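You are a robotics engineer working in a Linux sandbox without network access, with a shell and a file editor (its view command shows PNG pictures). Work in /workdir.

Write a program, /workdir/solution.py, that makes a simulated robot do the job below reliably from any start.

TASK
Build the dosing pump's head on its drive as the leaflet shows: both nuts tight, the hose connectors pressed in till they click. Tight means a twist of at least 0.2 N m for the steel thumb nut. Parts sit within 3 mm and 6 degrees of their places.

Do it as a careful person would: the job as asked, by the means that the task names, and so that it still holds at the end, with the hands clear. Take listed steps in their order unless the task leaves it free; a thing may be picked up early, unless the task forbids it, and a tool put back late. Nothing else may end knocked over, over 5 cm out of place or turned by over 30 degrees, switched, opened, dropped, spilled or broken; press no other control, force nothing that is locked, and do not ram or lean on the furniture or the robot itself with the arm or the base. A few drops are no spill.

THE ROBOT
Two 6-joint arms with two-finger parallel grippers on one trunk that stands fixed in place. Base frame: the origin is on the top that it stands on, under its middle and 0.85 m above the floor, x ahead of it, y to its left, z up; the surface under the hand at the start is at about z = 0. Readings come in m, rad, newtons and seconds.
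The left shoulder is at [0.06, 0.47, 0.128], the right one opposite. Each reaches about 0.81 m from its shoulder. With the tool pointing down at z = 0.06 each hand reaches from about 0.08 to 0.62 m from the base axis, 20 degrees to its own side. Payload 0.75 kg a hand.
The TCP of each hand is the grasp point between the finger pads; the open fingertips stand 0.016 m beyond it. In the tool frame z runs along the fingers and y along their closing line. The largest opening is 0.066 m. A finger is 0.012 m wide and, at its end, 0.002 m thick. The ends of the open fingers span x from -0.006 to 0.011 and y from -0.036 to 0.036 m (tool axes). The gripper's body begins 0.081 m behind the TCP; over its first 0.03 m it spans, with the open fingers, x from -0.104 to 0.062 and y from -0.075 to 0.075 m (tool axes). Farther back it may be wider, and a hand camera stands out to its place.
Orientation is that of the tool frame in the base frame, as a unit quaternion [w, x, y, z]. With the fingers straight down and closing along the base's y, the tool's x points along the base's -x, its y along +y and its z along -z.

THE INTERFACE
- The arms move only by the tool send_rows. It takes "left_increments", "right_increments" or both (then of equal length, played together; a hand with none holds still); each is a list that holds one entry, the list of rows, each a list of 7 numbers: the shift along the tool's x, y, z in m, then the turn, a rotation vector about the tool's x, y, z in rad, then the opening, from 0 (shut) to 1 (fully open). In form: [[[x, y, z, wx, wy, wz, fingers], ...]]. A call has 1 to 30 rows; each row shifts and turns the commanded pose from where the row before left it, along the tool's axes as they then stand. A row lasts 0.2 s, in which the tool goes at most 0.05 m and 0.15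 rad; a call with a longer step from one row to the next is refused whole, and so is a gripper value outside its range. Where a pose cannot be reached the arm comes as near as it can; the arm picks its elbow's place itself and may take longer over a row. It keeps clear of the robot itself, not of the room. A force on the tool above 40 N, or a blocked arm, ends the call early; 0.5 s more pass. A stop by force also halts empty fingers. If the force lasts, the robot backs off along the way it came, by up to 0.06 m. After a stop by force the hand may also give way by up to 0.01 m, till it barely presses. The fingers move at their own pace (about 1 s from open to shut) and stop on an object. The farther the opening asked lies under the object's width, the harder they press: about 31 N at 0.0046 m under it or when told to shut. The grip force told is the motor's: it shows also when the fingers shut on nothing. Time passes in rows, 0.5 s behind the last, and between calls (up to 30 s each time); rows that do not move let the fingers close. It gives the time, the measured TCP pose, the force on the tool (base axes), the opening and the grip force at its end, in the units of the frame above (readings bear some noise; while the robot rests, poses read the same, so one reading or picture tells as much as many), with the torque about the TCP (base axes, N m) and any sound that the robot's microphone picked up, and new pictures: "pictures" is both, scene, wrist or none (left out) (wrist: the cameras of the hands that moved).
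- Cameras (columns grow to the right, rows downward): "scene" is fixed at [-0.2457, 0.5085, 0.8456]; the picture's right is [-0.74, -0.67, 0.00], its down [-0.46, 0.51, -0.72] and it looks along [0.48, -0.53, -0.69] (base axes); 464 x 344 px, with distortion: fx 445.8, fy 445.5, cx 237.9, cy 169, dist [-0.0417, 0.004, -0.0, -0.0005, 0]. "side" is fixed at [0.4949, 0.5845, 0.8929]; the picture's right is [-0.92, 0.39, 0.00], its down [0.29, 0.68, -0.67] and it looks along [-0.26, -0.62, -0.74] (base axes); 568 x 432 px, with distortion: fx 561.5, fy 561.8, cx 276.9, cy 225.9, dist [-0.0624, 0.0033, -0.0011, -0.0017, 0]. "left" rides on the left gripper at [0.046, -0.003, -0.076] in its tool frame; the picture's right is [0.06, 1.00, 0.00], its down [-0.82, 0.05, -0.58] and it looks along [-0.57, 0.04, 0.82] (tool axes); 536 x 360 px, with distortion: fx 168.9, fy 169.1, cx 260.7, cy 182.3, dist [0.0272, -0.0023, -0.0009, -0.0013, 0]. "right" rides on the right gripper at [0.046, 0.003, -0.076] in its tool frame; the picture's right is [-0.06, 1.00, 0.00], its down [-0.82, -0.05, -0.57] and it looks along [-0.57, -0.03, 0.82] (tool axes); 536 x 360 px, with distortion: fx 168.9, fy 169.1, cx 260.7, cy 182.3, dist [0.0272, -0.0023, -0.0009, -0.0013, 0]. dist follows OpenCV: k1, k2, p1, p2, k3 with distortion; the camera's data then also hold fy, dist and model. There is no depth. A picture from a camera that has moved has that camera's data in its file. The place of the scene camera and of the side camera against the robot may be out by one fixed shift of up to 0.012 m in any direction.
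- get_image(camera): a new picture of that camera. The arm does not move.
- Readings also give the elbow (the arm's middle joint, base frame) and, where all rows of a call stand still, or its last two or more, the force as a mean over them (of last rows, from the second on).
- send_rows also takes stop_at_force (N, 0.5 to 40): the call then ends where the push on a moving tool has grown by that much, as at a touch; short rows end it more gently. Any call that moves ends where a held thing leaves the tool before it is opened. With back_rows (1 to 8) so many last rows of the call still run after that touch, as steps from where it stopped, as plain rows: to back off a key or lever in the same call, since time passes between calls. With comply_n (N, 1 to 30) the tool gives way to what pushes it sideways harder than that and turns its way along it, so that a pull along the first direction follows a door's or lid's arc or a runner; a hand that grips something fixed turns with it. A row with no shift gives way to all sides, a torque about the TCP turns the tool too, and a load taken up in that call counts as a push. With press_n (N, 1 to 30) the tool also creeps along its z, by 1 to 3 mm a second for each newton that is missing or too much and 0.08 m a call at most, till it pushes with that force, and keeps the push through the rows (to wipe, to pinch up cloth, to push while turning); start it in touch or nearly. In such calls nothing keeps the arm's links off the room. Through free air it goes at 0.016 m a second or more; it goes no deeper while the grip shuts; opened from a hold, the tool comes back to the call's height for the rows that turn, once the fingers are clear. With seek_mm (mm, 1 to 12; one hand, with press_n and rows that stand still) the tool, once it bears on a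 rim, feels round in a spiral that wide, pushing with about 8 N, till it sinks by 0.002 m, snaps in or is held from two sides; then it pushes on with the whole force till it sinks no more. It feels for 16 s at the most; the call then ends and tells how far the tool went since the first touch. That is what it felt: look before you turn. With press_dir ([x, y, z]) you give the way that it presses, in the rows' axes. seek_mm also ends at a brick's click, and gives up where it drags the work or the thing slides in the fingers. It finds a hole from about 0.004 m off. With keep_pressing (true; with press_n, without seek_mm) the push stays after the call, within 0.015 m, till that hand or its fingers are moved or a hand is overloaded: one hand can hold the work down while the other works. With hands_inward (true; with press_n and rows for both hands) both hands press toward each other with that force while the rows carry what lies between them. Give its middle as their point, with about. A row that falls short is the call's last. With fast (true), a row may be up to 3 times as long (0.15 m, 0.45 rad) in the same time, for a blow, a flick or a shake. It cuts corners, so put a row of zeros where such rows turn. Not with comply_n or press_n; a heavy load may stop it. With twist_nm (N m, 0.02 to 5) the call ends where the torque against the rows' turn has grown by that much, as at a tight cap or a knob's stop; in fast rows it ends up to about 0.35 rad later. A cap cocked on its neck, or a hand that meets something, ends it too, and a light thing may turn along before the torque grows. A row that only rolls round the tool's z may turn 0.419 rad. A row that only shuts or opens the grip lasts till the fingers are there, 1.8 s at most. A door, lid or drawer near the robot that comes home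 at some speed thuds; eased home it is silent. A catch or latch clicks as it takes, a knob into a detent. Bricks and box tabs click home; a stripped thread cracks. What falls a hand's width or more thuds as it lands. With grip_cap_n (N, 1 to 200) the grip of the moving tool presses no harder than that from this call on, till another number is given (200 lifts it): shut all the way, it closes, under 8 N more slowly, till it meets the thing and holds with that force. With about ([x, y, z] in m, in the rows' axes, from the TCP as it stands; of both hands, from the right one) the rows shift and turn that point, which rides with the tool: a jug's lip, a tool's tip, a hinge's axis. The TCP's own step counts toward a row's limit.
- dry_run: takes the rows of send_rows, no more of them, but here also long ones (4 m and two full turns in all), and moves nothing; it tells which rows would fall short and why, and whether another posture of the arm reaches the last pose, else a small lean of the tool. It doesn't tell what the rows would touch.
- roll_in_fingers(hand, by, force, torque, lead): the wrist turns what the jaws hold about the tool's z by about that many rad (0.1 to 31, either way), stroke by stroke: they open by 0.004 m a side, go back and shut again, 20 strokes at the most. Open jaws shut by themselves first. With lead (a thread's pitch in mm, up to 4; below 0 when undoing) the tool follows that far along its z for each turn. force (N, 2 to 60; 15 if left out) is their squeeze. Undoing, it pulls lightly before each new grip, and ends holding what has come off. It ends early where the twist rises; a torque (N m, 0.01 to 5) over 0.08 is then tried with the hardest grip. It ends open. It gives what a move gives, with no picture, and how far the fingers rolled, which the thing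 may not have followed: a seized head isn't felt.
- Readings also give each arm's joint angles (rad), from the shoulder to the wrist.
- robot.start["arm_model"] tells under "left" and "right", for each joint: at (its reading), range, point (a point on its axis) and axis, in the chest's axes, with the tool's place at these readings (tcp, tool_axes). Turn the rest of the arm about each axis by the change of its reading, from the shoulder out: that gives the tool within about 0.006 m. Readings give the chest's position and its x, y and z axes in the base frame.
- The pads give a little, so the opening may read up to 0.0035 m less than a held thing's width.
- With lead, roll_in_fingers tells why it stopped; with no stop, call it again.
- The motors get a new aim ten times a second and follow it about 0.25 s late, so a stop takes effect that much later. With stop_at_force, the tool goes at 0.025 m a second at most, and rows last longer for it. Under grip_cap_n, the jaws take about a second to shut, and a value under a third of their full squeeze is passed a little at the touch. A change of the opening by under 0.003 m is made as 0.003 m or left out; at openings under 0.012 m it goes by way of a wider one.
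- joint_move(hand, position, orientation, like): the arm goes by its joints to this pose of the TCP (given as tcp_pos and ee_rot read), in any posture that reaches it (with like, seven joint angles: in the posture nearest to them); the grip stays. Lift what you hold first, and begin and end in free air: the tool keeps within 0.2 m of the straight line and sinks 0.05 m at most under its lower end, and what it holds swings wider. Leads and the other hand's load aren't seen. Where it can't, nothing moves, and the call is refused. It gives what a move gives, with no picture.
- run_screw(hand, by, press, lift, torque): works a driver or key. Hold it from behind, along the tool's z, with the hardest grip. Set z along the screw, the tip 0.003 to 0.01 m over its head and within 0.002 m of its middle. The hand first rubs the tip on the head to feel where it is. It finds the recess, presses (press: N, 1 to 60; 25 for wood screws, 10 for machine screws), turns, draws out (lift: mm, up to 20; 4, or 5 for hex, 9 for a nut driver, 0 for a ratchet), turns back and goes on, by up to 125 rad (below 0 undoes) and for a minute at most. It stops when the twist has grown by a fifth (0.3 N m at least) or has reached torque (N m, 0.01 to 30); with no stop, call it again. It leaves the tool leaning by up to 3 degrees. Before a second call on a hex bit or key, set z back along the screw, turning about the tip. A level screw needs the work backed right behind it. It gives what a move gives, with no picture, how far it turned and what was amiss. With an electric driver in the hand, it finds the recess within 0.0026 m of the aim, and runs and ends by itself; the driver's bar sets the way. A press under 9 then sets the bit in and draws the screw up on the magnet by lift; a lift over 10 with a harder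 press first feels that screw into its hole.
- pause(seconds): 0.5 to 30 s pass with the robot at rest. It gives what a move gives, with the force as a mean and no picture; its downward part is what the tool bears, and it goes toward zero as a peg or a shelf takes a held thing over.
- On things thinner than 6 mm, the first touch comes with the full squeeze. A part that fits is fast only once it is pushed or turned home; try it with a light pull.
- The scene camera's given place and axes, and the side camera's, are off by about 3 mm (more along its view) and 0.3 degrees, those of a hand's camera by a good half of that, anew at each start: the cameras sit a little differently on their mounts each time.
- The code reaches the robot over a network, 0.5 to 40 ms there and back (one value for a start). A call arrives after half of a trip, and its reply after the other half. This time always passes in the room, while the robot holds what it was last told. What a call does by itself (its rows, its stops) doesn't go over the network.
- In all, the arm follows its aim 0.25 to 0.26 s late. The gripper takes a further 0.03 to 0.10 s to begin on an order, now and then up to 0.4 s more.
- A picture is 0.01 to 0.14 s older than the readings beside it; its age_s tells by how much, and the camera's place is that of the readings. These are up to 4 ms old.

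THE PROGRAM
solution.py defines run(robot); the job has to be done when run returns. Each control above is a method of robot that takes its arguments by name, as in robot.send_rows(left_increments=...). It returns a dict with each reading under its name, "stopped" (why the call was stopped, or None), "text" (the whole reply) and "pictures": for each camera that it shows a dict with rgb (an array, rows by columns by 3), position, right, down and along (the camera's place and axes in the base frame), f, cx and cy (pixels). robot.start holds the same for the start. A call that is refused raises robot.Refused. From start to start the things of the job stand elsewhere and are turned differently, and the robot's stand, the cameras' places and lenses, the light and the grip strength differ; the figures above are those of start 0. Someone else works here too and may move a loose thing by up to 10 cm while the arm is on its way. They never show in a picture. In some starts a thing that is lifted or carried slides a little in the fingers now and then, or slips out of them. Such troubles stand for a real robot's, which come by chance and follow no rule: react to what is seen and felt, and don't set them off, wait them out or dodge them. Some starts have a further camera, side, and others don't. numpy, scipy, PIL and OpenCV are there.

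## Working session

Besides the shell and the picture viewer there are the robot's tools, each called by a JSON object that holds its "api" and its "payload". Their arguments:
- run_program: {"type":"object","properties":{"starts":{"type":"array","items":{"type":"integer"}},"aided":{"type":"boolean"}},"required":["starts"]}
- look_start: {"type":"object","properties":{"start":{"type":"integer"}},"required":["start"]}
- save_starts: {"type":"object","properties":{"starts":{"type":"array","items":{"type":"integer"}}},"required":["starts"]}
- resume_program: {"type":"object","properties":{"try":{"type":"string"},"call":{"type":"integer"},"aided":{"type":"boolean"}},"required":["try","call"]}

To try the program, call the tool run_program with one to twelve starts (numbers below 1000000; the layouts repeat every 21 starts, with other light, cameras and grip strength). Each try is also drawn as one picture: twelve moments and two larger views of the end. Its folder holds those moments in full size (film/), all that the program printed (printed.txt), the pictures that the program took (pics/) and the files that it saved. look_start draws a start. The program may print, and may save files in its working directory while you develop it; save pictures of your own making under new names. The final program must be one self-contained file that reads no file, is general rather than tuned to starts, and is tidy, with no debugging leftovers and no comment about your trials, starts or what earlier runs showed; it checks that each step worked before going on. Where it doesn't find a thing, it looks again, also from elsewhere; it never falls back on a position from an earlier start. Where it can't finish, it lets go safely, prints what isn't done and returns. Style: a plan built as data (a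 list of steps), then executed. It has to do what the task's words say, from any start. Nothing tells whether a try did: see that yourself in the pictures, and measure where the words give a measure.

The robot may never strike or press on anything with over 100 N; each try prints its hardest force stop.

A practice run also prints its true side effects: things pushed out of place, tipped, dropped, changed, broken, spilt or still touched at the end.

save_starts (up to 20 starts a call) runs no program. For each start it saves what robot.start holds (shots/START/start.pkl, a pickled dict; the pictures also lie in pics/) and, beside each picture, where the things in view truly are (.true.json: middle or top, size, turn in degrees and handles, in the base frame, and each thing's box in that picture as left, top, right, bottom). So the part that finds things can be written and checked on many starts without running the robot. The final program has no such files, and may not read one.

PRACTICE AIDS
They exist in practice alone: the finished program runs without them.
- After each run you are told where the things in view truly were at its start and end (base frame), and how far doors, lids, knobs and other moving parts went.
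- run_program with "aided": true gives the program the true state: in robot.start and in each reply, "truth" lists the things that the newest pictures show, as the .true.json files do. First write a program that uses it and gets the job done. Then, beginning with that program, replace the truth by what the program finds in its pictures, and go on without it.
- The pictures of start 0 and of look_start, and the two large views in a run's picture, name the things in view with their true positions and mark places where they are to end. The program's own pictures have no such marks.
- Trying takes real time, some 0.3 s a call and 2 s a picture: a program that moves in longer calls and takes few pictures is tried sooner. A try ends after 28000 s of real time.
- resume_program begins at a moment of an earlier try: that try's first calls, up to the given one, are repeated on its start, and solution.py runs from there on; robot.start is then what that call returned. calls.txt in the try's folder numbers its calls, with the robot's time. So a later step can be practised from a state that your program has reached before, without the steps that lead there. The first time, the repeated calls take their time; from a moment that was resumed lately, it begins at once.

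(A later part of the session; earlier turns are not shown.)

```bash
cd /workdir; cat s/70_job.py
```

```text
# ---------------------------------------------------------------------------------- the plan

@dataclass(frozen=True)
class Step:
    name: str
    action: str             # 'fit', 'tighten' or 'press'
    kind: str
    place: tuple            # of the part's origin when the step is done
    yaws: tuple = ANY_YAW   # that the part may have there, in degrees
    depth: float = 0.0      # as for a seat
    drop: float = 0.0
    lean: float = STEEPEST
    on_rotor: bool = False  # whether the place turns with the rotor


QUARTERS = (0, 90, 180, 270)
PLAN = [
    Step('rotor on the shaft', 'fit', 'rotor', (0, 0, 75.4), QUARTERS, depth=38, on_rotor=True),
    *(Step(f'roller {n} on its pin', 'fit', 'roller', (*pin, 88.3), depth=25.2, drop=14, lean=32 * DEG, on_rotor=True)
      for n, pin in enumerate(PINS, 1)),
    Step('disc on the pins', 'fit', 'disc', (0, 0, 101.2), QUARTERS, depth=12.2, on_rotor=True),
    Step('cassette on the studs', 'fit', 'cassette', (0, 0, DRIVE_TOP), (0,), depth=56),
    Step('cover on the studs', 'fit', 'cover', (0, 0, 109), (0, 180), depth=17),
    *(step for n, stud in enumerate(STUDS, 1) for step in (
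        Step(f'nut {n} on its stud', 'fit', 'nut', (*stud, 129.3), depth=4.7, lean=17 * DEG),
        Step(f'nut {n} tight', 'tighten', 'nut', (*stud, 122.7), depth=11.3))),
    *(Step(f'connector {n} pressed in', 'press', 'connector', (*port, 117.3), depth=10, lean=8 * DEG)
      for n, port in enumerate(PORTS, 1)),
]

# Where each hand looks over the table from: x, y and the tool's pitch in degrees.
SURVEY = {'left': [(20, 195, 0), (105, 215, 0), (-80, 195, 0), (-90, 80, 0), (-165, 230, -20)],
          'right': [(20, -175, 0), (-90, -25, 0), (15, -5, 0), (90, -15, 0), (110, -160, 0), (90, -300, 0),
                    (-30, -320, 0), (-90, -200, 0), (-175, -220, -25), (-170, -90, -25)]}
PARKED = {'left': pose((330, 440, 270), facing(0)), 'right': pose((330, -440, 270), facing(0))}     # base frame
# The tops of mounted parts, on which a part that has slipped may come to lie.
TOPS = {'rotor': 79.8, 'disc': 105.6, 'cassette': 109.0, 'cover': 115.0}

# Where a part is aimed beside the seat's middle, tap by tap, until it goes in.
AIMS = [(0, 0), (0, 0), (.7, 0), (-.7, 0), (0, .7), (0, -.7), (1, 1), (-1, -1), (1, -1), (-1, 1),
        (1.8, 0), (-1.8, 0), (0, 1.8), (0, -1.8)]
# How a part may have slid in the fingers: how far down, and how far it has turned between them.
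SLIDES = [(0, 0), (3, 0), (7, 0), (-3, 0), (1, .2), (1, -.2)]
SEEN = .45          # a part whose fit scores this much is taken to be there
TIGHT = .2          # the least twist of a tight nut, in N m
STROKE = 2.85       # how far the wrist rolls either way
FREE_STROKES = 6    # that a nut takes at least before it bears on the cover
NUT_OPENING = 42    # leaves room for the fingers to go round the nut
SETBACKS = 12       # how often steps may fail before the job is given up


@dataclass
class Load:
    """A part in the fingers."""
    arm: Arm
    part: Part
    handle: Handle
    hold: np.ndarray        # the part's pose in the tool frame
    source: np.ndarray      # the tool's pose when it was gripped
    aloft: bool = False     # whether it would fall if it were let go


class Job:
    def __init__(self, robot):
        self.robot = robot
        self.calibration = Calibration(robot.start)
        self.arms = {hand: Arm(robot, hand, self.calibration) for hand in HANDS}
        self.leaflet = pose((140, 50, 0), LEANING_BACK)     # until it has been seen
        self.loose, self.refuted, self.shunned, self.clicked, self.done = [], [], [], [], []
        self.drive, self.rotor_yaw, self.load, self.stances = np.eye(4), 0.0, None, []
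        self.surveys, self.surveyed, self.unchecked = 0, False, []

    # What is where

    @property
    def to_do(self):
        return [step for step in PLAN if step not in self.done]

    def home(self, step):
        return self.drive @ pose(R=turn(self.rotor_yaw * step.on_rotor * Z)) @ pose(step.place)

    def mounted(self, on_rotor=(False, True)):
        """The parts that are in their final places."""
        return [(SHAPES[step.kind], self.home(step)) for step in self.done
                if step.on_rotor in on_rotor and step is final(step)]

    @property
    def head(self):
        return Group([(DRIVE, self.drive)] + self.mounted([False]))

    @property
    def landmarks(self):
        return Group([(BOARD, np.eye(4)), (BLOCK, np.eye(4)), (DRIVE, self.drive)] + self.mounted())

    def seat(self, step):
        holder = Group(self.mounted([True])) if step.on_rotor and self.done else self.head
        return Seat(turned_poses(step.kind, self.home(step), step.yaws), step.depth, step.drop, step.lean, holder)

    def bodies(self, but=None):
        return [(ROOM, self.calibration.base), (TABLE, np.eye(4))] + self.blockers(but)

    def blockers(self, but=None):
        loose = [part.body for part in self.loose if part is not but]
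        return self.landmarks.bodies + [(LEAFLET, self.leaflet)] + loose

    # Seeing

    def locate(self, shot, learn=True):
        blockers = [part.body for part in self.loose]
        return self.calibration.locate(shot, self.landmarks, blockers, bool(self.load), learn and not self.load)

    def offset_of(self, group, views, play, turn_play):
        """The move, within some play, that takes bodies from where they are taken to be to where they are seen."""
        shapes = [shape for shape, _ in group.bodies]
        blockers = [body for body in self.blockers() if body[0] not in shapes]
        prior = spread([play, play, .3], [.002, .002, turn_play])
        reaches = [r for r in (13, 9, 6) if r < 2 * play] + [4, 2.5, 1.5]
        pivot = apply(group.bodies[0][1], shapes[0].skin.mean(0))
        fit = fit_shape(group, np.eye(4), views, prior, reaches, blockers, pivot)
        self.note = f'holder {fit.score:.2f}/{fit.count} {fit.T[:3, 3].round(1)} {heading(fit.T[:3, 0]) / DEG:.1f}'  #D
        return fit.T if fit.score > SEEN and fit.count > 20 else None

    def look(self, arm, holder=None):
        """A view from the hand's camera; with a holder, places in it count from where that really is."""
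        if self.load:
            self.load.part.T = arm.tool @ self.load.hold
        view = self.locate(arm.shoot())
        self.note = ''  #D
        if holder and (offset := self.offset_of(holder, [view], 1.5, .03)) is not None:
            view.anchor(offset)
        view.note = self.note  #D
        return view

    def follow_drive(self, views):
        """The drive stands loose on the board: notes where it has been pushed to, and tells whether it was."""
        views = nearest(views, self.drive, 5)
        offset = self.offset_of(self.head, views, 8, .08)
        dbg('drive', self.note)  #D
        if offset is not None:
            moved = offset @ self.drive
        elif (fit := find_drive(views)).score > SEEN:
            moved = fit.T
        else:
            raise Failed('the drive is not where it was')
        if length(twist_to(self.drive, moved) * [1, 1, 0, 0, 0, 50]) < 1.5:
            return False
        self.drive = pose((*moved[:2, 3], 0), turn(heading(moved[:3, 0]) * Z))
        return True

    def follow_rotor(self, view):
        """The rotor has some play on its shaft: notes how it is turned."""
        offset = self.offset_of(Group(self.mounted([True])), [view], .5, .05)
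        if offset is not None:
            self.rotor_yaw += heading(offset[:3, 0])
        dbg('rotor', self.note, self.rotor_yaw / DEG)  #D

    def set_up(self):
        """Finds the station, and each camera's true place on its hand."""
        for camera in ('scene', 'side', 'scene'):
            if camera in self.robot.start['pictures']:
                fit = find_station(self.robot.get_image(camera=camera)['pictures'][camera])
                if fit.score > SEEN:
                    break
        else:
            raise Failed('the drive is nowhere to be seen')
        self.calibration.set_station(fit.T[:3, 3], heading(fit.T[:3, 0]))
        self.unchecked = [hand for hand in HANDS
                          if not self.calibration.check_mount(hand, self.robot.start['pictures'][hand])]
        dbg('station', fit.score, fit.T[:3, 3], self.unchecked)  #D

    def survey(self):
        """Looks over the whole table, each time from other angles, and notes what is where."""
        shots, yaw = [], (0, .3, -.3)[self.surveys % 3]
        self.surveys += 1
        for hand, places in SURVEY.items():
            arm = self.arms[hand]
            for x, y, pitch in places:
                goal = pose((x, y, 200), facing(yaw, pitch * DEG))
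                if arm.solve(goal) is not None:
                    self.travel(arm, goal, FULL_OPENING)
                    shots.append(arm.shoot())
                    if hand in self.unchecked and self.calibration.check_mount(hand, shots[-1].picture):
                        self.unchecked.remove(hand)
        self.loose = []
        for _ in range(3):
            for hand in HANDS:
                self.calibration.settle([shot for shot in shots if shot.hand == hand], self.landmarks)
            views = [self.locate(shot, learn=False) for shot in shots]
            if not self.follow_drive(views):
                break
        dbg('survey', *[view.score for view in views], self.unchecked)  #D
        leaflet = find_leaflet(views[::2])
        dbg('leaflet', leaflet.score, leaflet.count, leaflet.T[:3, 3])  #D
        if leaflet.score > SEEN:
            self.leaflet = leaflet.T
        self.review(self.to_do[0], views)
        self.find_loose([view for view in views if view.located])
        self.surveyed = True
        truth(self)  #D

    def review(self, step, views):
        """Notes what has become of a step that may have been broken off."""
        part = self.seated(step, views)
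        if step.action == 'tighten':
            if not part:
                self.done.remove(PLAN[PLAN.index(step) - 1])
        elif part and self.is_home(part, step):
            self.done.append(step)
        elif part:
            self.loose.append(part)

    def find_loose(self, views):
        """Finds the parts that are still needed: in the block's holes, on the table, on the drive or the block."""
        def missing(parts):
            kinds = [step.kind for step in self.to_do if step.action != 'tighten']
            for kind in (part.kind for part in parts if part.merit > SURE):
                if kind in kinds:
                    kinds.remove(kind)
            return kinds

        if 'connector' in missing(self.loose):
            self.loose += filter(None, (self.standing('connector', seat, views) for seat in stops('connector', False)))
        wanted = missing(self.loose)
        found = find_parts(views, wanted, WORK_AREA, self.blockers(), self.refuted)
        floors = [(self.drive[:2, 3], 85, z) for z in [DRIVE_TOP] + [TOPS[s.kind] for s in self.done if s.kind in TOPS]]
        for middle, size, z in floors + [(np.mean(BLOCK_HOLES, 0), 55, BLOCK_TOP)]:
            area = middle - size, middle + size
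            found += find_parts(views, missing(self.loose + found), area, self.blockers(), self.refuted, z)
        for part in sorted(found, key=lambda part: -part.merit):
            if part.kind in wanted:
                wanted.remove(part.kind)
                self.loose.append(part)

    def standing(self, kind, seat, views):
        """The part that stands on the seat, whether all the way down or not; or None."""
        fits = [fit_shape(SHAPES[kind], shifted(seat.poses[0], z * Z), nearest(views, seat.poses[0], 4),
                          spread([.8, .8, 3], [.02, .02, .05]), (4, 2.5, 1.5), self.blockers())
                for z in np.arange(0, seat.depth + 2, 4)]
        fit = max(fits, key=lambda fit: fit.score - .003 * fit.T[2, 3])
        dbg('on seat', kind, *[f'{f.score:.2f}/{f.count}@{f.T[2, 3]:.1f}' for f in fits[:5]], fit.T[:3, 3], angle(fit.T[:3, 2], Z) / DEG)  #D
        part = Part(kind, fit.T)
        return part if fit.score > SEEN and fit.count > 15 and seat.holds(part) else None

    def seated(self, step, views):
        """The step's part, if it is on its seat. A roller is known by its hiding the blue rotor round the pin."""
        if step.kind != 'roller':
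            return self.standing(step.kind, self.seat(final(step)), views)
        around = np.arange(16) * np.pi / 8
        ring = apply(self.home(step), np.c_[5.5 * np.cos(around), 5.5 * np.sin(around), np.full(16, -7.5)])
        blue = np.concatenate([view.tints(ring, 'blue')[view.shows(ring, self.blockers())]
                               for view in nearest(views, self.home(step), 4)])
        dbg('on pin', len(blue), (blue > .38).mean())  #D
        return Part(step.kind, self.home(step)) if len(blue) > 2 and (blue > .38).mean() < .2 else None

    def is_home(self, part, step):
        """Whether a part that is on its seat is all the way down. A connector tells that by its click."""
        if step.action == 'press':
            return step in self.clicked
        return part.place[2] - step.place[2] < 2.2 and part.tilt < 5 * DEG

    def refit(self, part, view, play):
        """Fits a loose part anew, given play mm of doubt about its place; tells whether it was seen."""
        tilt = .04 if part.tilt > .05 else .015
        others = LOOKALIKES.get(part.kind, []) * (play > 2 and (part.kind != 'connector' or part.lying))
        fits = [fit_shape(part.shape, T, [view], spread([play, play, .6], [tilt, tilt, play / 30]),
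                          [r for r in (10, 6) if r < 3 * play] + [4, 2.5, 1.5], self.blockers(part))
                for T in [part.T] + [part.T @ other for other in others]]
        fit = max(fits, key=lambda fit: fit.score + .1 * (fit is fits[0]))
        dbg('   refit', view.score, *[f'{f.score:.2f}/{f.count}' for f in fits], twist_to(part.T, fit.T)[:3], twist_to(part.T, fit.T)[3:] / DEG)  #D
        if fit.seen:
            part.T = fit.T
        return fit.seen

    def see_load(self, holder=None, first=False):
        """Finds where the held part is now; it may have slid down in the fingers, or turned between them."""
        load, part = self.load, self.load.part
        if load.arm.opening < load.handle.width - 4:
            raise Failed(f'the {part.kind} slipped out of the fingers')
        view = self.look(load.arm, holder)
        axes, centre = np.kron(np.eye(2), view.tool[:3, :3]), np.array(load.handle.centre, float)
        start, blockers = view.tool @ load.hold, self.blockers(part)

        def fit_within(prior, down=0, pitch=0):
            guess = nudged(start @ pose(centre), np.r_[-down * Z, pitch * view.tool[:3, 1]]) @ pose(-centre)
            return fit_shape(part.shape, start, [view], prior, (5, 3, 2, 1.5), blockers, centre, guess)

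        fit = fit_within(axes @ spread([1.2, .5, .8], [.03, .05, .04]) @ axes.T)
        change = axes.T @ twist_to(start @ pose(centre), fit.T @ pose(centre))
        displaced = length(change[[0, 2]]) > 1.3 or abs(change[4]) > 4 * DEG
< truncated lines 292-308 >
...""
        self.park(*(other for other in self.arms.values() if other is not arm))
        self._travel(arm, goal, opening, then)

    def _travel(self, arm, goal, opening=None, then=None):
        q = arm.solve(goal, margin=.03)
        if q is None:
            raise Failed('a pose is out of reach')
        held = self.load.part if self.load and self.load.arm is arm else None
        load = apply(self.load.hold, held.shape.skin) if held else np.zeros((0, 3))
        path = plan_travel(arm, q, opening or arm.opening, self.bodies(held), load)
        arm.follow(path + ([] if then is None else arm.line(then, 15, q)), opening)

    def park(self, *arms):
        for arm in arms:
            goal = self.calibration.base @ PARKED[arm.hand]
            if length((goal - arm.tool)[:3, 3]) > 40:
                self._travel(arm, goal)

    def tool_for(self, goal):
        """The pose of the tool that gives the held part the goal pose; a round part may stay turned as it is."""
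        part = self.load.part
        if part.kind in ROUND:
            goal = pose(goal[:3, 3], swing(part.T[:3, 2], goal[:3, 2]) @ part.T[:3, :3])
        return goal @ inverse(part.T) @ self.load.arm.tool

    def take(self, part, transfer):
        """Grips the part. Returns False, with empty fingers, if it turns out to lie otherwise."""
        arm, handle, expected = transfer.arm, transfer.handle, part.T
        grip = part.T @ transfer.grip
        self.travel(arm, shifted(grip, -APPROACH * grip[:3, 2]), handle.opening)
        view = self.look(arm)
        if not self.refit(part, view, 4):
            self.search_near(part, view)
            return False
        if part.kind in ROUND:
            part.T = pose(part.place, swing(expected[:3, 2], part.T[:3, 2]) @ expected[:3, :3])
        change = twist_to(expected, part.T)
        if length(change[:3]) > 8 or length(change[3:]) > 15 * DEG:
            return False
        for _ in range(5):
            arm.go(nudged(arm.tool, twist_to(view.tool, part.T @ transfer.grip)), 15)
            view = self.look(arm)
            self.refit(part, view, 1)
            miss = twist_to(view.tool, part.T @ transfer.grip)
            dbg('   grip miss', miss[:3], miss[3:] / DEG, true_of(self, part, part.T))  #D
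            if length(miss[:3] @ view.tool[:3, :3] * [.7, .5, 1]) < 1.2:
                break
        arm.set_fingers(0)
        dbg('   gripped', arm.opening, arm.reading('grasp_force'))  #D
        hold = inverse(view.tool) @ part.T
        hold[1, 3] -= apply(hold, np.array(handle.centre, float))[1]        # the fingers centre what they grip
        self.load = Load(arm, part, handle, hold, arm.tool)
        if abs(arm.opening + 1 - handle.width) > 2.5:
            self.refuted.append(Part(part.kind, part.T))
            raise Failed(f'the fingers did not close on the {part.kind}')
        return True

    def search_near(self, part, view):
        """Looks round the place where the part was expected."""
        self.refuted.append(Part(part.kind, part.T))
        area = part.place[:2] - 110, part.place[:2] + 110
        found = find_parts([view], [part.kind], area, self.blockers(part), [])
        if not found or found[0].merit < SURE:
            raise Failed(f'the {part.kind} is not where it was')
        part.T = found[0].T

    def lift(self):
        """Lifts the gripped part clear of what is round it."""
        arm, height = self.load.arm, self.load.part.place[2]
        self.load.aloft = True
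        arm.go(shifted(arm.tool, (max(STUD_TOP + 14 - height, 30) if height > 60 else 30) * Z), 15)
        self.see_load(first=True)

    def line_up(self, goal, holder):
        """Brings the held part to the goal pose in free air."""
        for _ in range(3):
            self.load.arm.go(self.tool_for(goal), 10)
            self.see_load(holder)
            miss = twist_to(self.load.arm.tool, self.tool_for(goal))
            if length((goal - self.load.part.T)[:2, 3]) < .8 and length(miss[3:]) < 1.5 * DEG:
                break

    def lower(self, goal, holder, speed):
        """Lets the held part down toward the goal, and tells how far above it the part stays."""
        self.load.arm.go(self.tool_for(goal), speed, touching=True)
        self.see_load(holder)
        return self.load.part.place[2] - goal[2, 3]

    def enter(self, transfer):
        """Carries the held part over its seat and taps until it goes in."""
        seat, goal = transfer.seat, transfer.goal
        over = shifted(goal, (seat.depth + HOVER) * Z) @ transfer.grip
        self.travel(transfer.arm, over, then=shifted(over, (12 - HOVER) * Z))
        self.see_load(seat.holder)
        for aim in AIMS:
            mouth = shifted(goal, (*aim, seat.depth))
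            self.line_up(shifted(mouth, 4 * Z), seat.holder)
            if not seat.depth:
                return
            sunk = 7 - self.lower(shifted(mouth, -7 * Z), seat.holder, 4)
            dbg('   tap', aim, 'sunk', sunk, 'off', (self.load.part.T - goal)[:2, 3], transfer.arm.reading('force'))  #D
            if sunk > min(3, seat.depth / 2) and seat.holds(self.load.part):
                return
            transfer.arm.go(shifted(transfer.arm.tool, 9 * Z), 10)
            self.see_load(seat.holder)
        raise Failed(f'the {self.load.part.kind} does not go onto its seat')

    def let_down(self, transfer):
        """Lets the held part down the rest of its way, or till it bears on something just short of that."""
        seat = transfer.seat
        for beyond in (0, 2, 5, 8):
            above = self.lower(shifted(transfer.goal, (seat.drop - beyond) * Z), seat.holder, 10) - beyond
            if above < 1.5 or above < 5 and (beyond == 8 or transfer.arm.reading('force')[2] > 10):
                return
        raise Failed(f'the {self.load.part.kind} sticks on its way down')

    def press_home(self, transfer):
        """Presses the held connector down, harder and harder, until it clicks."""
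        arm, part, correction = transfer.arm, self.load.part, np.zeros(3)
        self.load.aloft = False
        for force in (6, 12, 17, 21, 24, 27, 30, 33):
            arm.press(self.tool_for(pose(np.r_[transfer.goal[:2, 3], part.place[2]] + correction)), force)
            dbg('   press', force, extra(arm.reply), arm.reading('force'))  #D
            if 'snap' in arm.reply['text'] or 'click' in arm.reply['text']:
                return
            self.see_load(transfer.seat.holder)
            correction[:2] -= .6 * (part.T - transfer.goal)[:2, 3]
        if part.place[2] > transfer.goal[2, 3] + 1:
            raise Failed('the connector does not click')

    def let_go(self, arm, opening):
        """Takes the push off what is held, opens the fingers and draws them up."""
        self.load = None
        if arm.reading('force')[2] > 10:
            arm.press(arm.tool, 0)
        arm.asked_opening = opening
        arm.press(arm.tool, 0)
        arm.go(shifted(arm.tool, 40 * Z), 15)

    # The steps

    def mount(self, step):
        """Takes a part of the step's kind to its seat, by way of stops if one grip won't do."""
        for _ in range(10):
            seat = self.seat(step)
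            part, route = self.choose(step.kind, seat)
            transfer = route[0]
            dbg('== route', step.name, part.place, [(t.arm.hand, round(t.cost, 1), t.goal[:3, 3].round().tolist(), round(angle((t.goal @ t.grip)[:3, 2], -Z) / DEG)) for t in route], 'dry', DRY[0])  #D
            self.stances = [part.T @ transfer.grip, transfer.goal @ transfer.grip]
            if not self.take(part, transfer):
                continue
            pressing = transfer.seat is seat and step.action == 'press'
            if not (pressing and seat.holds(part)):
                self.lift()
                self.enter(transfer)
            if pressing:
                self.press_home(transfer)
                self.clicked.append(step)
            else:
                self.let_down(transfer)
            self.let_go(transfer.arm, transfer.handle.opening)
            if transfer.seat is seat:
                self.loose.remove(part)
                return self.check(step, transfer.arm)
            upright = swing(part.T[:3, 2], transfer.goal[:3, 2]) @ part.T[:3, :3]
            part.T = pose(np.r_[part.place[:2], transfer.goal[2, 3]], upright)
            self.refit(part, self.look(transfer.arm, transfer.seat.holder), 2)
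        raise Failed(f'the {step.kind} could not be brought to its seat')

    def check(self, step, arm):
        """Looks whether the step's part sits in its place, and ticks the step off."""
        view = self.look(arm, self.head)
        part = self.seated(step, [view])
        if not (part and self.is_home(part, step)):
            raise Failed(f'the {step.kind} does not sit in its place')
        self.done.append(step)
        if step.on_rotor:
            self.follow_rotor(view)

    def choose(self, kind, seat):
        """The loose part of this kind that is easiest to bring to the seat, with its route."""
        best = None, None
        for part in sorted((part for part in self.loose if part.kind == kind),
                           key=lambda part: (part.merit < SURE, part.place[2] < 60, abs(np.sin(part.tilt)))):
            if best[0] and part.merit < SURE:
                break
            route = Planner(self.arms.values(), self.bodies(part), self.shunned).route(part, seat)
            if route_cost(route) < route_cost(best[1]):
                best = part, route
            if route_cost(route) < EASY + HANDLING:
                break
        if not best[0]:
            raise Failed(f'no {kind} was found that a hand can bring to its seat')
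        return best

    def tighten(self, step):
        """Screws a nut down in long strokes, then wrings it in short ones until it takes the full twist."""
        arm, over = self.arms['right'], pose(self.home(step)[:3, 3] + 14.8 * Z, facing(0))
        spin, bearing, twists = -STROKE, False, []
        start = arm.rolled(over, spin)
        self.travel(arm, shifted(start, APPROACH * Z), NUT_OPENING, then=shifted(start, 12 * Z))
        for stroke in range(20):
            self.grip_nut(arm, arm.rolled(over, spin))
            if bearing:
                twists.append(self.wring(arm))
                bearing = twists[-1] > TIGHT / 2
            else:
                arm.roll(STROKE - arm.spin, .4 if stroke < FREE_STROKES else .21, twist_nm=.7 * TIGHT)
                bearing = bool(arm.reply['stopped'])
            dbg('   stroke', stroke, arm.spin, arm.opening, arm.reading('wrist_torque'), arm.reading('force'), bearing)  #D
            if is_tight(twists):
                self.let_go(arm, NUT_OPENING)
                return self.check(step, arm)
            arm.press(arm.tool, 0)
            arm.set_fingers(NUT_OPENING)
            if length((arm.tool - over)[:3, 3]) > 4:
                arm.go(arm.rolled(over, arm.spin), 10)
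            spin = np.clip(arm.spin, -STROKE, STROKE - .5) if bearing else -STROKE
            arm.roll(spin - arm.spin, .4)
        raise Failed('the nut does not get tight')

    def grip_nut(self, arm, goal):
        """Centres the hand on the nut, grips it and leans on it lightly, so that the thread takes."""
        view = self.look(arm, self.head)
        for _ in range(4):
            miss = twist_to(view.tool, goal)
            dbg('   centre', view.score, view.note, miss[:3])  #D
            if length(miss[:2]) < 1.3 and abs(miss[2]) < 1.8:
                break
            arm.go(nudged(arm.tool, miss), 10)
            view = self.look(arm, self.head)
        arm.set_fingers(0)
        if abs(arm.opening + 1 - HANDLES['nut'].width) > 2.5:
            raise Failed('the fingers did not close on the nut')
        arm.press(arm.tool, 3)

    def wring(self, arm):
        """Turns the gripped nut on a little, and tells the twist that it holds against that."""
        twists = []
        while len(twists) < 3 and (len(twists) < 2 or arm.opening > HANDLES['nut'].width - 2):
            arm.roll(.14, .04)
            twists.append(-np.array(arm.reading('wrist_torque')) @ arm.tool[:3, 2])
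        dbg('   wring', *twists, arm.lag[5])  #D
        return np.mean(twists[-2:])

    def put_back(self, load):
        """Takes a part that is held aloft back to where it was picked up."""
        arm = load.arm
        if length((arm.tool - load.source)[:2, 3]) > 15:
            with suppress(Failed):
                if load.part.place[2] < STUD_TOP + 14:
                    self.lift()
            if arm.opening > 4:
                self.travel(arm, shifted(load.source, APPROACH * Z))
        if arm.opening > 4:
            arm.go(load.source, 10, touching=True)

    def recover(self):
        """After a setback: puts back what is held aloft, and draws the hands up."""
        self.shunned, self.stances = self.shunned + self.stances, []
        for _ in range(3):
            with suppress(Failed):
                if self.load and self.load.aloft and self.load.arm.opening > 4:
                    self.put_back(self.load)
                break
        self.load = None
        for arm in self.arms.values():
            with suppress(Failed):
                if arm.tool[2, 3] < 190:
                    self.let_go(arm, arm.asked_opening or arm.opening + 10)
                if arm.tool[2, 3] < 100:
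                    arm.go(shifted(arm.tool, 40 * Z), 15)

    def work(self):
        self.set_up()
        setbacks = 0
        while self.to_do:
            step = self.to_do[0]
            try:
                if self.surveyed:
                    (self.tighten if step.action == 'tighten' else self.mount)(step)
                    self.stances = []
                    print('done:', step.name)
                else:
                    self.survey()
                checkpoint(self)  #D
            except Failed as setback:
                print('setback:', setback)
                setbacks, self.surveyed = setbacks + 1, False
                self.recover()
                if setbacks > SETBACKS:
                    raise


def final(step):
    """The last step that deals with the same part."""
    return [other for other in PLAN if (other.kind, other.place[:2]) == (step.kind, step.place[:2])][-1]


def nearest(views, T, count):
    return sorted(views, key=lambda view: length(view.eye - T[:3, 3]))[:count]


def is_tight(twists):
    """The joint's friction reads as twist too, so it takes two wrings well over the mark, or many just over it."""
    return sum(twist > 1.3 * TIGHT for twist in twists) >= 2 or len(twists) >= 5 and np.mean(twists[-3:]) > 1.1 * TIGHT


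def run(robot):
    job = Job(robot)
    try:
        job.work()
    except Failed as reason:
        print('given up:', reason)
    for step in job.to_do:
        print('not done:', step.name)
    for arm in job.arms.values():
        with suppress(Failed):
            job.park(arm)
```

```bash
cd /workdir; sed -n 288,312p s/70_job.py; cat s/60_plan.py
```

```text
        fit = fit_within(axes @ spread([1.2, .5, .8], [.03, .05, .04]) @ axes.T)
        change = axes.T @ twist_to(start @ pose(centre), fit.T @ pose(centre))
        displaced = length(change[[0, 2]]) > 1.3 or abs(change[4]) > 4 * DEG
        dbg('   load', view.score, getattr(view, 'note', ''), f'fit {fit.score:.2f}/{fit.count}', change[:3], change[3:] / DEG, 'at', fit.T[:3, 3], true_of(self, part, fit.T))  #D
        if displaced or fit.score < .55:
            prior = axes @ spread([1, .5, 1], [.04, .25, .05]) @ axes.T + spread([0, 0, 6], [0] * 3)
            slid = max((fit_within(prior, *slide) for slide in SLIDES), key=lambda fit: fit.score)
            e = axes.T @ twist_to(start @ pose(centre), slid.T @ pose(centre)); dbg(f'     slid {slid.score:.2f}', e[:3], round(e[4] / DEG), true_of(self, part, slid.T))  #D
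            if slid.score > max(fit.score + (-.02 if displaced else .12), SEEN):
                fit, first = slid, True
        if fit.score < .25:
            raise Failed(f'the {part.kind} does not lie in the fingers as it should')
        if first:
            load.hold = inverse(view.tool) @ fit.T
        part.T = fit.T

    # Moving

    def travel(self, arm, goal, opening=None, then=None):
        """Takes the tool to the goal through free air, with the other arm out of the way."""
        self.park(*(other for other in self.arms.values() if other is not arm))
        self._travel(arm, goal, opening, then)

    def _travel(self, arm, goal, opening=None, then=None):


# ---------------------------------------------------------------------------------- planning

FINGER_END, PAD_MIDDLE, PAD_HALF_WIDTH = 18.0, 1.0, 6.0     # in the tool frame
SIGHT = np.array([-.44, 0, .9])                             # from the camera to the pads
APPROACH = 32.0                 # the straight stretch before a grip
HOVER = 24.0                    # the straight stretch before a carried part meets its seat
STEEPEST = 52 * DEG             # the most that the tool leans
EASY, HANDLING = 7.0, 4.0       # costs: of a transfer that leaves nothing to wish, and of gripping once more
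ANY_YAW = range(0, 360, 15)
OTHER_END = pose(R=turn(np.pi * Y))


@dataclass(eq=False)
class Part:
    kind: str
    T: np.ndarray
    merit: float = 1.0      # how well it was seen

    @property
    def shape(self):
        return SHAPES[self.kind]

    @property
    def body(self):
        return self.shape, self.T

    @property
    def place(self):
        return self.T[:3, 3]

    @property
    def tilt(self):
        return angle(self.T[:3, 2], Z)

    @property
    def lying(self):
        return self.kind in ROUND and .4 < self.tilt < np.pi - .4


@dataclass(frozen=True)
class Handle:
    """Where a kind of part is held."""
    centre: tuple       # in the part's frame
    width: float
    dip: float          # how far the fingers' ends may reach below the centre
    play: float         # room beside each finger as it comes down
    yaws: tuple         # of the tool about the part's axis, in degrees
    tilts: tuple        # of the tool about its closing line, either way, in degrees

    @property
    def opening(self):
        return self.width + 2 * self.play


ROUND = ('roller', 'nut', 'connector')
ROUND_TILTS = (0, 7, 15, 30, 42, 45, 48, 60, 75, 82, 90, 98, 105, 120, 132, 135, 138)
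HANDLES = {'rotor': Handle((0, 0, 0), 56, 3, 5, ANY_YAW, (0, 12, 24)),
           'disc': Handle((0, 0, 0), 56, 3, 5, ANY_YAW, (0, 12, 24)),
           'roller': Handle((0, 0, 0), 16, 5, 4.5, ANY_YAW, ROUND_TILTS),
           'nut': Handle((0, 0, 2), 25.4, 7, 4.5, ANY_YAW, ROUND_TILTS),
           'cassette': Handle((44, 0, 49), 12, 7, 6, (90, 270), (0, 12, 22, 28, 35)),
           'cover': Handle((0, 0, 19), 18.2, 8, 6, ANY_YAW, (0, 12, 22, 30)),
           'connector': Handle((0, 0, -2), 13.6, 3, 4.5, ANY_YAW, ROUND_TILTS)}
LYING_HANDLES = HANDLES | {'connector': replace(HANDLES['connector'], dip=5)}
# A round part that lies can also be held by its two ends; yaws and tilts then count from the upright.
END_HANDLES = {kind: Handle((0, 0, 0), width, 5, 4, (90, 270), (0, 10, 20, 30))
               for kind, width in zip(ROUND, (17, 16, 36))}
# Grips for cramped places: by how much the pads are set off sideways and upward, and what that costs.
CRAMPED = [(-3, 0, 3), (3, 0, 3), (0, 3, 3)]


@dataclass(eq=False)
class Seat:
    """A place to which a part can be taken."""
    poses: list             # in which the part may sit there
    depth: float = 0.0      # how far above the seat the part begins to engage
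    drop: float = 0.0       # how far above the seat it is let go, to slide down by itself
    lean: float = STEEPEST  # the most that the tool may lean there
    holder: object = None   # the shape against which the part is lined up

    def holds(self, part):
        """Whether the part is engaged here."""
        off = part.place - self.poses[0][:3, 3]
        return length(off[:2]) < 2.5 and -9 < off[2] < self.depth + 2


def turned_poses(kind, T, yaws):
    """T turned about the upright by each of the yaws; a roller may also stand on its other end."""
    ends = (np.eye(4), OTHER_END) if kind == 'roller' else (np.eye(4),)
    return [nudged(T, np.r_[0, 0, 0, yaw * DEG * Z]) @ end for end in ends for yaw in yaws]


@dataclass
class Transfer:
    """A way to carry a part to a seat in one grip."""
    arm: Arm
    handle: Handle
    grip: np.ndarray        # the tool's pose in the part's frame
    seat: Seat
    goal: np.ndarray        # the part's pose on the seat
    cost: float


@cache
def hand_points(opening):
    """Points on the hand in the tool frame, and the room that each of them needs."""
    def block(low, high, step):
        grid = np.array(list(product(*(np.linspace(a, b, int((b - a) / step) + 2) for a, b in zip(low, high)))))
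        return grid[(np.isclose(grid, low) | np.isclose(grid, high)).any(1)]

    finger = []
    for back in (0, 4, 8, 13, 18, 24, 31, 39, 47, 55, 63, 74, 86):
        share = min(back / 63, 1)
        finger.append(block((-5 - 23 * share, opening / 2 + 8 * share, FINGER_END - back),
                            (7 + 25 * share, opening / 2 + 3 + 29 * share, FINGER_END - back), 4 + 6 * share))
    finger = np.unique(np.vstack(finger), axis=0)
    points = np.vstack([finger, finger * [1, -1, 1],
                        block((-25, -75, -106), (25, 75, -81), 14),         # rail
                        block((25, -14, -100), (62, 14, -66), 12),          # camera
                        block((-104, -22, -145), (-25, 22, -98), 16),       # bracket
                        block((-35, -32, -215), (35, 32, -106), 24)])       # motors
    return points, np.interp(FINGER_END - points[:, 2], (0, 20, 100), (.8, 2, 5))


def room_shape():
    """The furniture round the work, in the base frame."""
    s = Shape()
    s.box((228, -1000, 0), (590, -535, 170))                # instrument
    s.box((130, 335, 0), (620, 600, 115))                   # glassware
    s.box((440, 335, 0), (620, 600, 185))
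    s.post((0, 0), 52, 0, 600)                              # pole
    for y in (-470, 470):                                   # the arms' feet
        s.post((60, y), 104, 0, 80)
        s.post((60, y), 60, 0, 170)
    return s


def table_shape():
    s = Shape()
    s.box((-1200, -1200, -100), (1200, 1200, 0))
    return s


def leaflet_shape():
    """The leaning sheet: x runs along its foot, y up the sheet and z out of its face."""
    s = Shape()
    s.border(rectangle(210, 148.5, y=148.5), 0, Z, None, 'bright', [30, 20], trim=6, outward=1e-3)
    s.box((-214, -4, -100), (214, 300, 0))
    return s


ROOM, TABLE, LEAFLET = room_shape(), table_shape(), leaflet_shape()
LEANING_BACK = turn(27 * DEG * Y) @ np.array([[0, 0, -1], [-1, 0, 0], [0, 1, 0]])


def gaps(points, needed, bodies, far=24.0):
    """For each body, the least room that the points have beyond what they need."""
    least = np.full(len(bodies), far)
    for i, (shape, T) in enumerate(bodies):
        local, reach = apply(inverse(T), points), (far + needed)[:, None]
        near = ((local > shape.bounds[0] - reach) & (local < shape.bounds[1] + reach)).all(1)
        if near.any():
            least[i] = min(far, (shape.distance(local[near]) - needed[near]).min())
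    return least


def clearances(arm, q, opening, bodies, load=np.zeros((0, 3))):
    """The room to spare between each body and the arm at readings q, with its load's points."""
    tool, _, joints = arm.calibration.links(arm.hand, q)
    points, needed = hand_points(round(opening))
    points = np.vstack([apply(tool, np.vstack([points, load])), np.linspace(joints[2], joints[4], 8)])
    return gaps(points, np.r_[needed, np.zeros(len(load)), np.full(8, 45)], bodies)


def posture_cost(q):
    """Grows as the elbow nears either end, and as the wrist straightens or nears the end of its roll."""
    elbow = 8 * max(.7 - q[2], 0) + 3 * max(q[2] - 2.5, 0)
    return elbow + 4 * max(.6 - q[4], 0) + 3 * max(abs(q[5]) - 2.3, 0) + .2 * abs(q[5]) + .3 * abs(q[3])


def levelled(T):
    """The pose of a round part, turned about its own axis so that its y is level."""
    z = T[:3, 2]
    y = unit(np.cross(Z, z))
    return pose(T[:3, 3], straightened([np.cross(y, z), y, z]))


def grips(part):
    """Handles, poses of the tool in the part's frame and their costs; the cheapest come first."""
    side, found = (LYING_HANDLES if part.lying else HANDLES)[part.kind], []
    ways = [(side, (0, 180) if part.lying else side.yaws, np.eye(3), 0)]
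    if part.lying:
        ways.append((END_HANDLES[part.kind], END_HANDLES[part.kind].yaws, turn(-np.pi / 2 * Y), 2))
    for handle, yaws, frame, fee in ways:
        for tilt, yaw in product({*handle.tilts, *np.negative(handle.tilts)}, yaws):
            R = frame @ facing(yaw * DEG, tilt * DEG)
            axes = part.T[:3, :3] @ R
            lean, standing = angle(axes[:, 2], -Z), abs(wrap(tilt * DEG, np.pi))
            if lean > STEEPEST or abs(axes[2, 1]) > .35:
                continue
            slant = max(standing * (standing < STEEPEST), lean * part.lying)    # of the fingers against the ground
            end_on = part.lying and abs(R[2] @ SIGHT) > .87                     # as the camera would see it
            for aside, up, cost in [(0, 0, 0)] + CRAMPED * bool(part.kind in ROUND and handle is side and lean < .55):
                beyond = (handle.dip - up - PAD_HALF_WIDTH * np.sin(slant)) / np.cos(slant)
                place = handle.centre - R @ [PAD_MIDDLE + aside, 0, FINGER_END - beyond]
                found.append((handle, pose(place, R), fee + cost + end_on + slant / (15 * DEG)))
    return sorted(found, key=lambda grip: grip[2])


def stops(kind, lying):
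    """Seats on the board at which a part can be set down to be gripped anew."""
    if kind == 'connector' and not lying:
        return [Seat(turned_poses(kind, pose((*hole, BLOCK_TOP + 8.3)), ANY_YAW), depth=10, drop=1.5,
                     holder=Group([(BLOCK, np.eye(4))]))
                for hole in BLOCK_HOLES]
    rest = next(rest for rest in RESTS[kind] if rest.tilt == 90 * lying)
    spots = [pose((x, y, BOARD_TOP + rest.height), rest.axes(0))
             for y in (-135, 135, -190, 190, -245, 245) for x in (-10, -70, 50)]
    if lying or kind == 'cassette':
        return [Seat(turned_poses(kind, spot, [yaw])) for spot in spots for yaw in range(0, 360, 45)]
    return [Seat(turned_poses(kind, spot, range(0, 360, 30))) for spot in spots]


class Planner:
    """Finds grips and routes for one part among the other bodies, shunning tool poses at which it has failed."""

    def __init__(self, arms, bodies, shunned):
        self.arms, self.bodies, self.shunned, self.known, self.grips = arms, bodies, shunned, {}, cache(grips)
        self.floors = np.array([shape in (TABLE, BOARD, BLOCK) for shape, _ in bodies])

    def stance(self, arm, tool, away, opening, bound):
        """The cost of taking up the tool pose from a place that is shifted by away; infinite if it can't be."""
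        key = (arm.hand, opening, *np.round(tool[:3, 3], 1), *np.round(np.r_[tool[:3, :3].ravel(), away], 2))
            self.known[key] = self._stance(arm, tool, away, opening)
        cost, approach = self.known[key]
        if approach and cost < bound:
            self.known[key] = cost if arm.stays_clear(approach) else np.inf, None
        return self.known[key][0]

    def _stance(self, arm, tool, away, opening):
        q = arm.solve(tool)
        outer = None if q is None else arm.solve(shifted(tool, away), q)
        if outer is None or (inner := clearances(arm, q, opening, self.bodies)).min() < 0:
            return np.inf, None
        way = min(clearances(arm, p, opening, self.bodies).min() for p in ((q + outer) / 2, outer))
        if (room := min((inner + 6 * self.floors).min(), way)) < 0:
            return np.inf, None
        failures = sum(length(twist_to(tool, T) * [1, 1, 1, 50, 50, 50]) < 20 for T in self.shunned)
        unfolded = np.r_[outer[:2], min(outer[2], FOLDED - .3), outer[3:]]
        approach = [*np.linspace(arm.q, unfolded, 12)[1:], *np.linspace(unfolded, outer, 6)[1:], q]
        cost = max(posture_cost(q), posture_cost(outer)) + 12 / (2 + room) + 2 * failures
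        return cost, approach if q[2] > FOLDED else None

    def direct(self, part, seat):
        """The cheapest route of one transfer, or None."""
        best, bound, goals, away = None, np.inf, np.array(seat.poses), (seat.depth - seat.drop + HOVER) * Z
        for (handle, grip, cost), arm in product(self.grips(part), self.arms):
            if cost + 1 >= bound:
                break
            up = goals[:, 2] @ grip
            fitting = (up[:, 2] < -np.cos(seat.lean)) & (abs(up[:, 1]) < .1)
            if not fitting.any():
                continue
            pick = part.T @ grip
            cost += self.stance(arm, pick, -APPROACH * pick[:3, 2], handle.opening, bound - cost)
            for goal in goals[fitting & (cost < bound)]:
                put = shifted(goal, seat.drop * Z) @ grip
                total = cost + .2 * angle(pick[:3, 0], put[:3, 0])
                if total < bound:
                    total += self.stance(arm, put, away, handle.opening, bound + 1 - total)
                    if total < bound + 1:
                        best, bound = Transfer(arm, handle, grip, seat, goal, total), total - 1
        return best and [best]

    def is_free(self, kind, seat):
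        points = apply(seat.poses[0], np.vstack([SHAPES[kind].skin, HANDLES[kind].centre]))
        room = gaps(points, np.zeros(len(points)), self.bodies)
        return room[~self.floors].min() > 12 and room.min() > -1 - seat.depth

    def by_way_of(self, part, seats, onward):
        """Up to three routes that lead to one of the seats, and from there on as onward plans them."""
        firsts = (self.direct(part, seat) for seat in seats if self.is_free(part.kind, seat))
        routes = (first + rest for first in firsts if first and (rest := onward(Part(part.kind, first[0].goal))))
        return list(islice(routes, 3))

    def route(self, part, seat):
        """The cheapest transfers that take the part to the seat: at once, or stood up, or first laid anew."""
        def cheapest(routes):
            return min(filter(None, routes), key=route_cost, default=None)

        def stood(part):
            return cheapest(self.by_way_of(part, stops(part.kind, False), lambda part: self.direct(part, seat)))

        if part.lying:
            part.T = levelled(part.T)
        best = self.direct(part, seat)
        if route_cost(best) > EASY + HANDLING:
            best = cheapest([best, stood(part)])
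        if part.kind in ROUND and route_cost(best) > 2.5 * (EASY + HANDLING):
            best = cheapest([best, *self.by_way_of(part, stops(part.kind, True), stood)])
        return best


def route_cost(route):
    return sum(transfer.cost + HANDLING for transfer in route) if route else np.inf


def plan_travel(arm, goal, opening, bodies, load):
    """A path to the goal's posture that goes as high as it must to keep clear, while the fingers take the opening."""
    def raised(q, height):
        while arm.tool_at(q)[2, 3] < height and q[1] > -1.2:
            q = q - [0, .04, .02 * (q[2] > FOLDED), 0, -.03 * (q[4] < 1.9), 0]
        return q

    def room(q, fingers_moving):
        widths = np.linspace(opening, arm.opening, 1 + fingers_moving * round(abs(opening - arm.opening) / 20))
        return min(clearances(arm, q, width, bodies, load).min() for width in widths)

    def wanted(q):
        """Near either end of the way, less room has to do."""
        return min(20, *(least + .25 * length(arm.tool_at(q)[:3, 3] - place) for place, least in ends))

    start, options = arm.q, []
    ends = [(arm.tool_at(q)[:3, 3], room(q, q is start) - 2) for q in (start, goal)]
    for height in (0, 90, 130, 170, 210, 250, 300):
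        up, over = raised(start, height), raised(goal, height)
        path = [q for a, b in ((start, up), (up, over), (over, goal)) if a is not b for q in arm.sweep(b, a)]
        postures = [q for a, b in zip([start] + path, path) for q in np.linspace(a, b, 4)[1:]]
        rooms = np.array([room(q, i < 21) for i, q in enumerate(postures)])
        lack = length(np.maximum([wanted(q) for q in postures] - rooms, 0))
        if rooms.min() > min(1, *(least - 2 for _, least in ends)) and arm.stays_clear(path):
            options.append((lack, path))
            if lack < 1:
                break
    if not options:
        raise Failed('there is no clear way for the hand')
    lack, path = min(options, key=lambda option: option[0])
    if lack >= 1: dbg('   tight way', lack, len(options), [round(e[1]) for e in ends])  #D
    return path
```

```bash
cd /workdir; cat v.sh; ls runs | tail -20; ./v.sh 029_start50 225 300
```

```text
#!/bin/bash
# v.sh run from to : compact dbg lines between two call numbers
awk -v a=$2 -v b=$3 '{n=substr($1,2)+0; if(n>=a&&n<=b)print}' runs/$1/dbg.txt | grep -v "settle\|survey\|leaflet\|== state\|MISSED" | sed -E 's/np.float64\(([0-9.]+)\)/\1/g; s/\.0([],])/\1/g; s/ +/ /g; s/\[ /[/g; s/; the commanded.*//; s/vis-read \[[^]]*\]//; s/holder ([0-9.]+\/[0-9]+) \[[^]]*\] [-0-9.]+/h\1/' | cut -c1-${4:-200}
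026_start58
026_start60
027_start0
027_start2
028_start12
028_start20
028_start6
028_start7
029_start43
029_start50
029_start52
029_start54
029_start55
029_start62
029_start63
029_start66
029_start70
029_start72
029_start74
029_start77
[226 236] load 0.86 h0.56/24 fit 0.81/91 [-0.2 0.2 -0.1] [-0.2 0.1 -0. ] at [-0.1 -1.2 122.2] TRUE-est [0.2 1. 0.3] tilt 2/0
[226 236] tap (-0.7, 0) sunk 3.8 off [-0.1 -1.2] [9.4, -15.7, 0.5]
[228 238] load 0.85 h0.86/17 fit 0.80/79 [-0.2 0.1 -0.1] [-0.9 -0.3 0.2] at [0.3 -0.7 72.4] TRUE-est [-0.2 0.6 0.1] tilt 2/0
[230 239] load 0.86 h0.86/16 fit 0.81/78 [-0.8 0.2 -0.3] [-1.6 -0. -0. ] at [0.2 -1. 70.3] TRUE-est [-0.3 -0.3 1.2] tilt 1/1
[233 242] on seat cassette 0.87/84@71.4 0.86/86@72.0 0.27/84@76.7 0.08/84@81.6 0.13/84@86.7 [-0.1 -0.3 71.4] 0.57
[233 242] ** done: cassette on the studs
[233 242] == route cover on the studs [-98.3 200. 8.5] [('left', 3.4, [0, 0, 109], 22)] dry 4
[235 249] refit 0.57 0.86/74 [-0.3 1.5 -0.2] [-0.1 0.2 -0. ]
[237 251] refit 0.55 0.79/84 [0.6 -0.3 0.1] [-0.2 -0. -0.1]
[237 251] grip miss [-3.1 0.6 -0.5] [-0.4 -0. -0.4] TRUE-est [0.9 -0.9 -0.1] tilt 0/0
[239 252] refit 0.59 0.73/84 [-0.4 -0.2 -0.3] [0.1 0.1 -0. ]
[239 252] grip miss [0.2 0.5 0.5] [0. 0.2 -0. ] TRUE-est [1.3 -0.7 0.2] tilt 0/0
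[240 253] gripped 17.3 33.3
[242 255] load 0.78 fit 0.59/59 [-0.1 0.3 0.2] [-1.2 0.1 0.1] at [-97.9 203.6 36.3] TRUE-est [1.2 -0.2 -0.1] tilt 1/1
[244 258] load 0.94 h0.97/64 fit 0.65/59 [0.1 0.2 0.3] [-0. -0.2 0. ] at [-1.6 1.9 151.4] TRUE-est [0.9 -0.2 0.8] tilt 1/1
[246 259] load 0.87 h0.91/80 fit 0.79/38 [0.1 0.3 0.3] [0.1 -0.7 0.1] at [0.3 -0.2 117.3] TRUE-est [0.6 -0.8 0.9] tilt 1/1
[248 260] load 0.86 h0.90/77 fit 0.77/37 [0.1 0.2 0.2] [-0. -0.9 0.2] at [0.2 -0.1 113.9] TRUE-est [0.8 -1. 0.3] tilt 1/0
[248 260] tap (0, 0) sunk 12.11 off [0.2 -0.1] [9.9, -18.4, 2.1]
[250 262] load 0.83 h0.87/73 fit 0.75/37 [0.2 0.2 0.2] [0. -0.8 0.2] at [0.1 -0.2 110.5] TRUE-est [-0.1 0. 0.7] tilt 0/0
[253 264] on seat cover 0.33/72@108.3 0.71/73@113.2 0.65/73@114.0 0.18/78@121.2 0.20/88@125.4 [1.2 0.1 113.2] 0.32
[253 264] ** setback: the cover does not sit in its place
[286 298] drive h0.70/613
[286 298] on seat cover 0.93/173@109.0 0.93/173@109.1 0.40/191@116.6 0.33/250@121.6 0.29/251@125.3 [0.2 -0. 109. ] 0.39
[286 298] on seat connector 0.01/104@28.5 0.06/104@32.4 0.07/103@36.6 [-95. -235.4 32.4] 0.04
[286 298] on seat connector 0.01/80@28.2 0.02/102@32.4 0.10/102@37.6 [-95. -279.6 37.6] 0.05
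[286 298] found 0.0 connector 0.91@[-133, -26, 15]/90 0.86@[-140, -95, 15]/90
[286 298] found 0.0 nut 0.92@[-121, 72, 16]/0 0.86@[-153, -242, 11]/42
```

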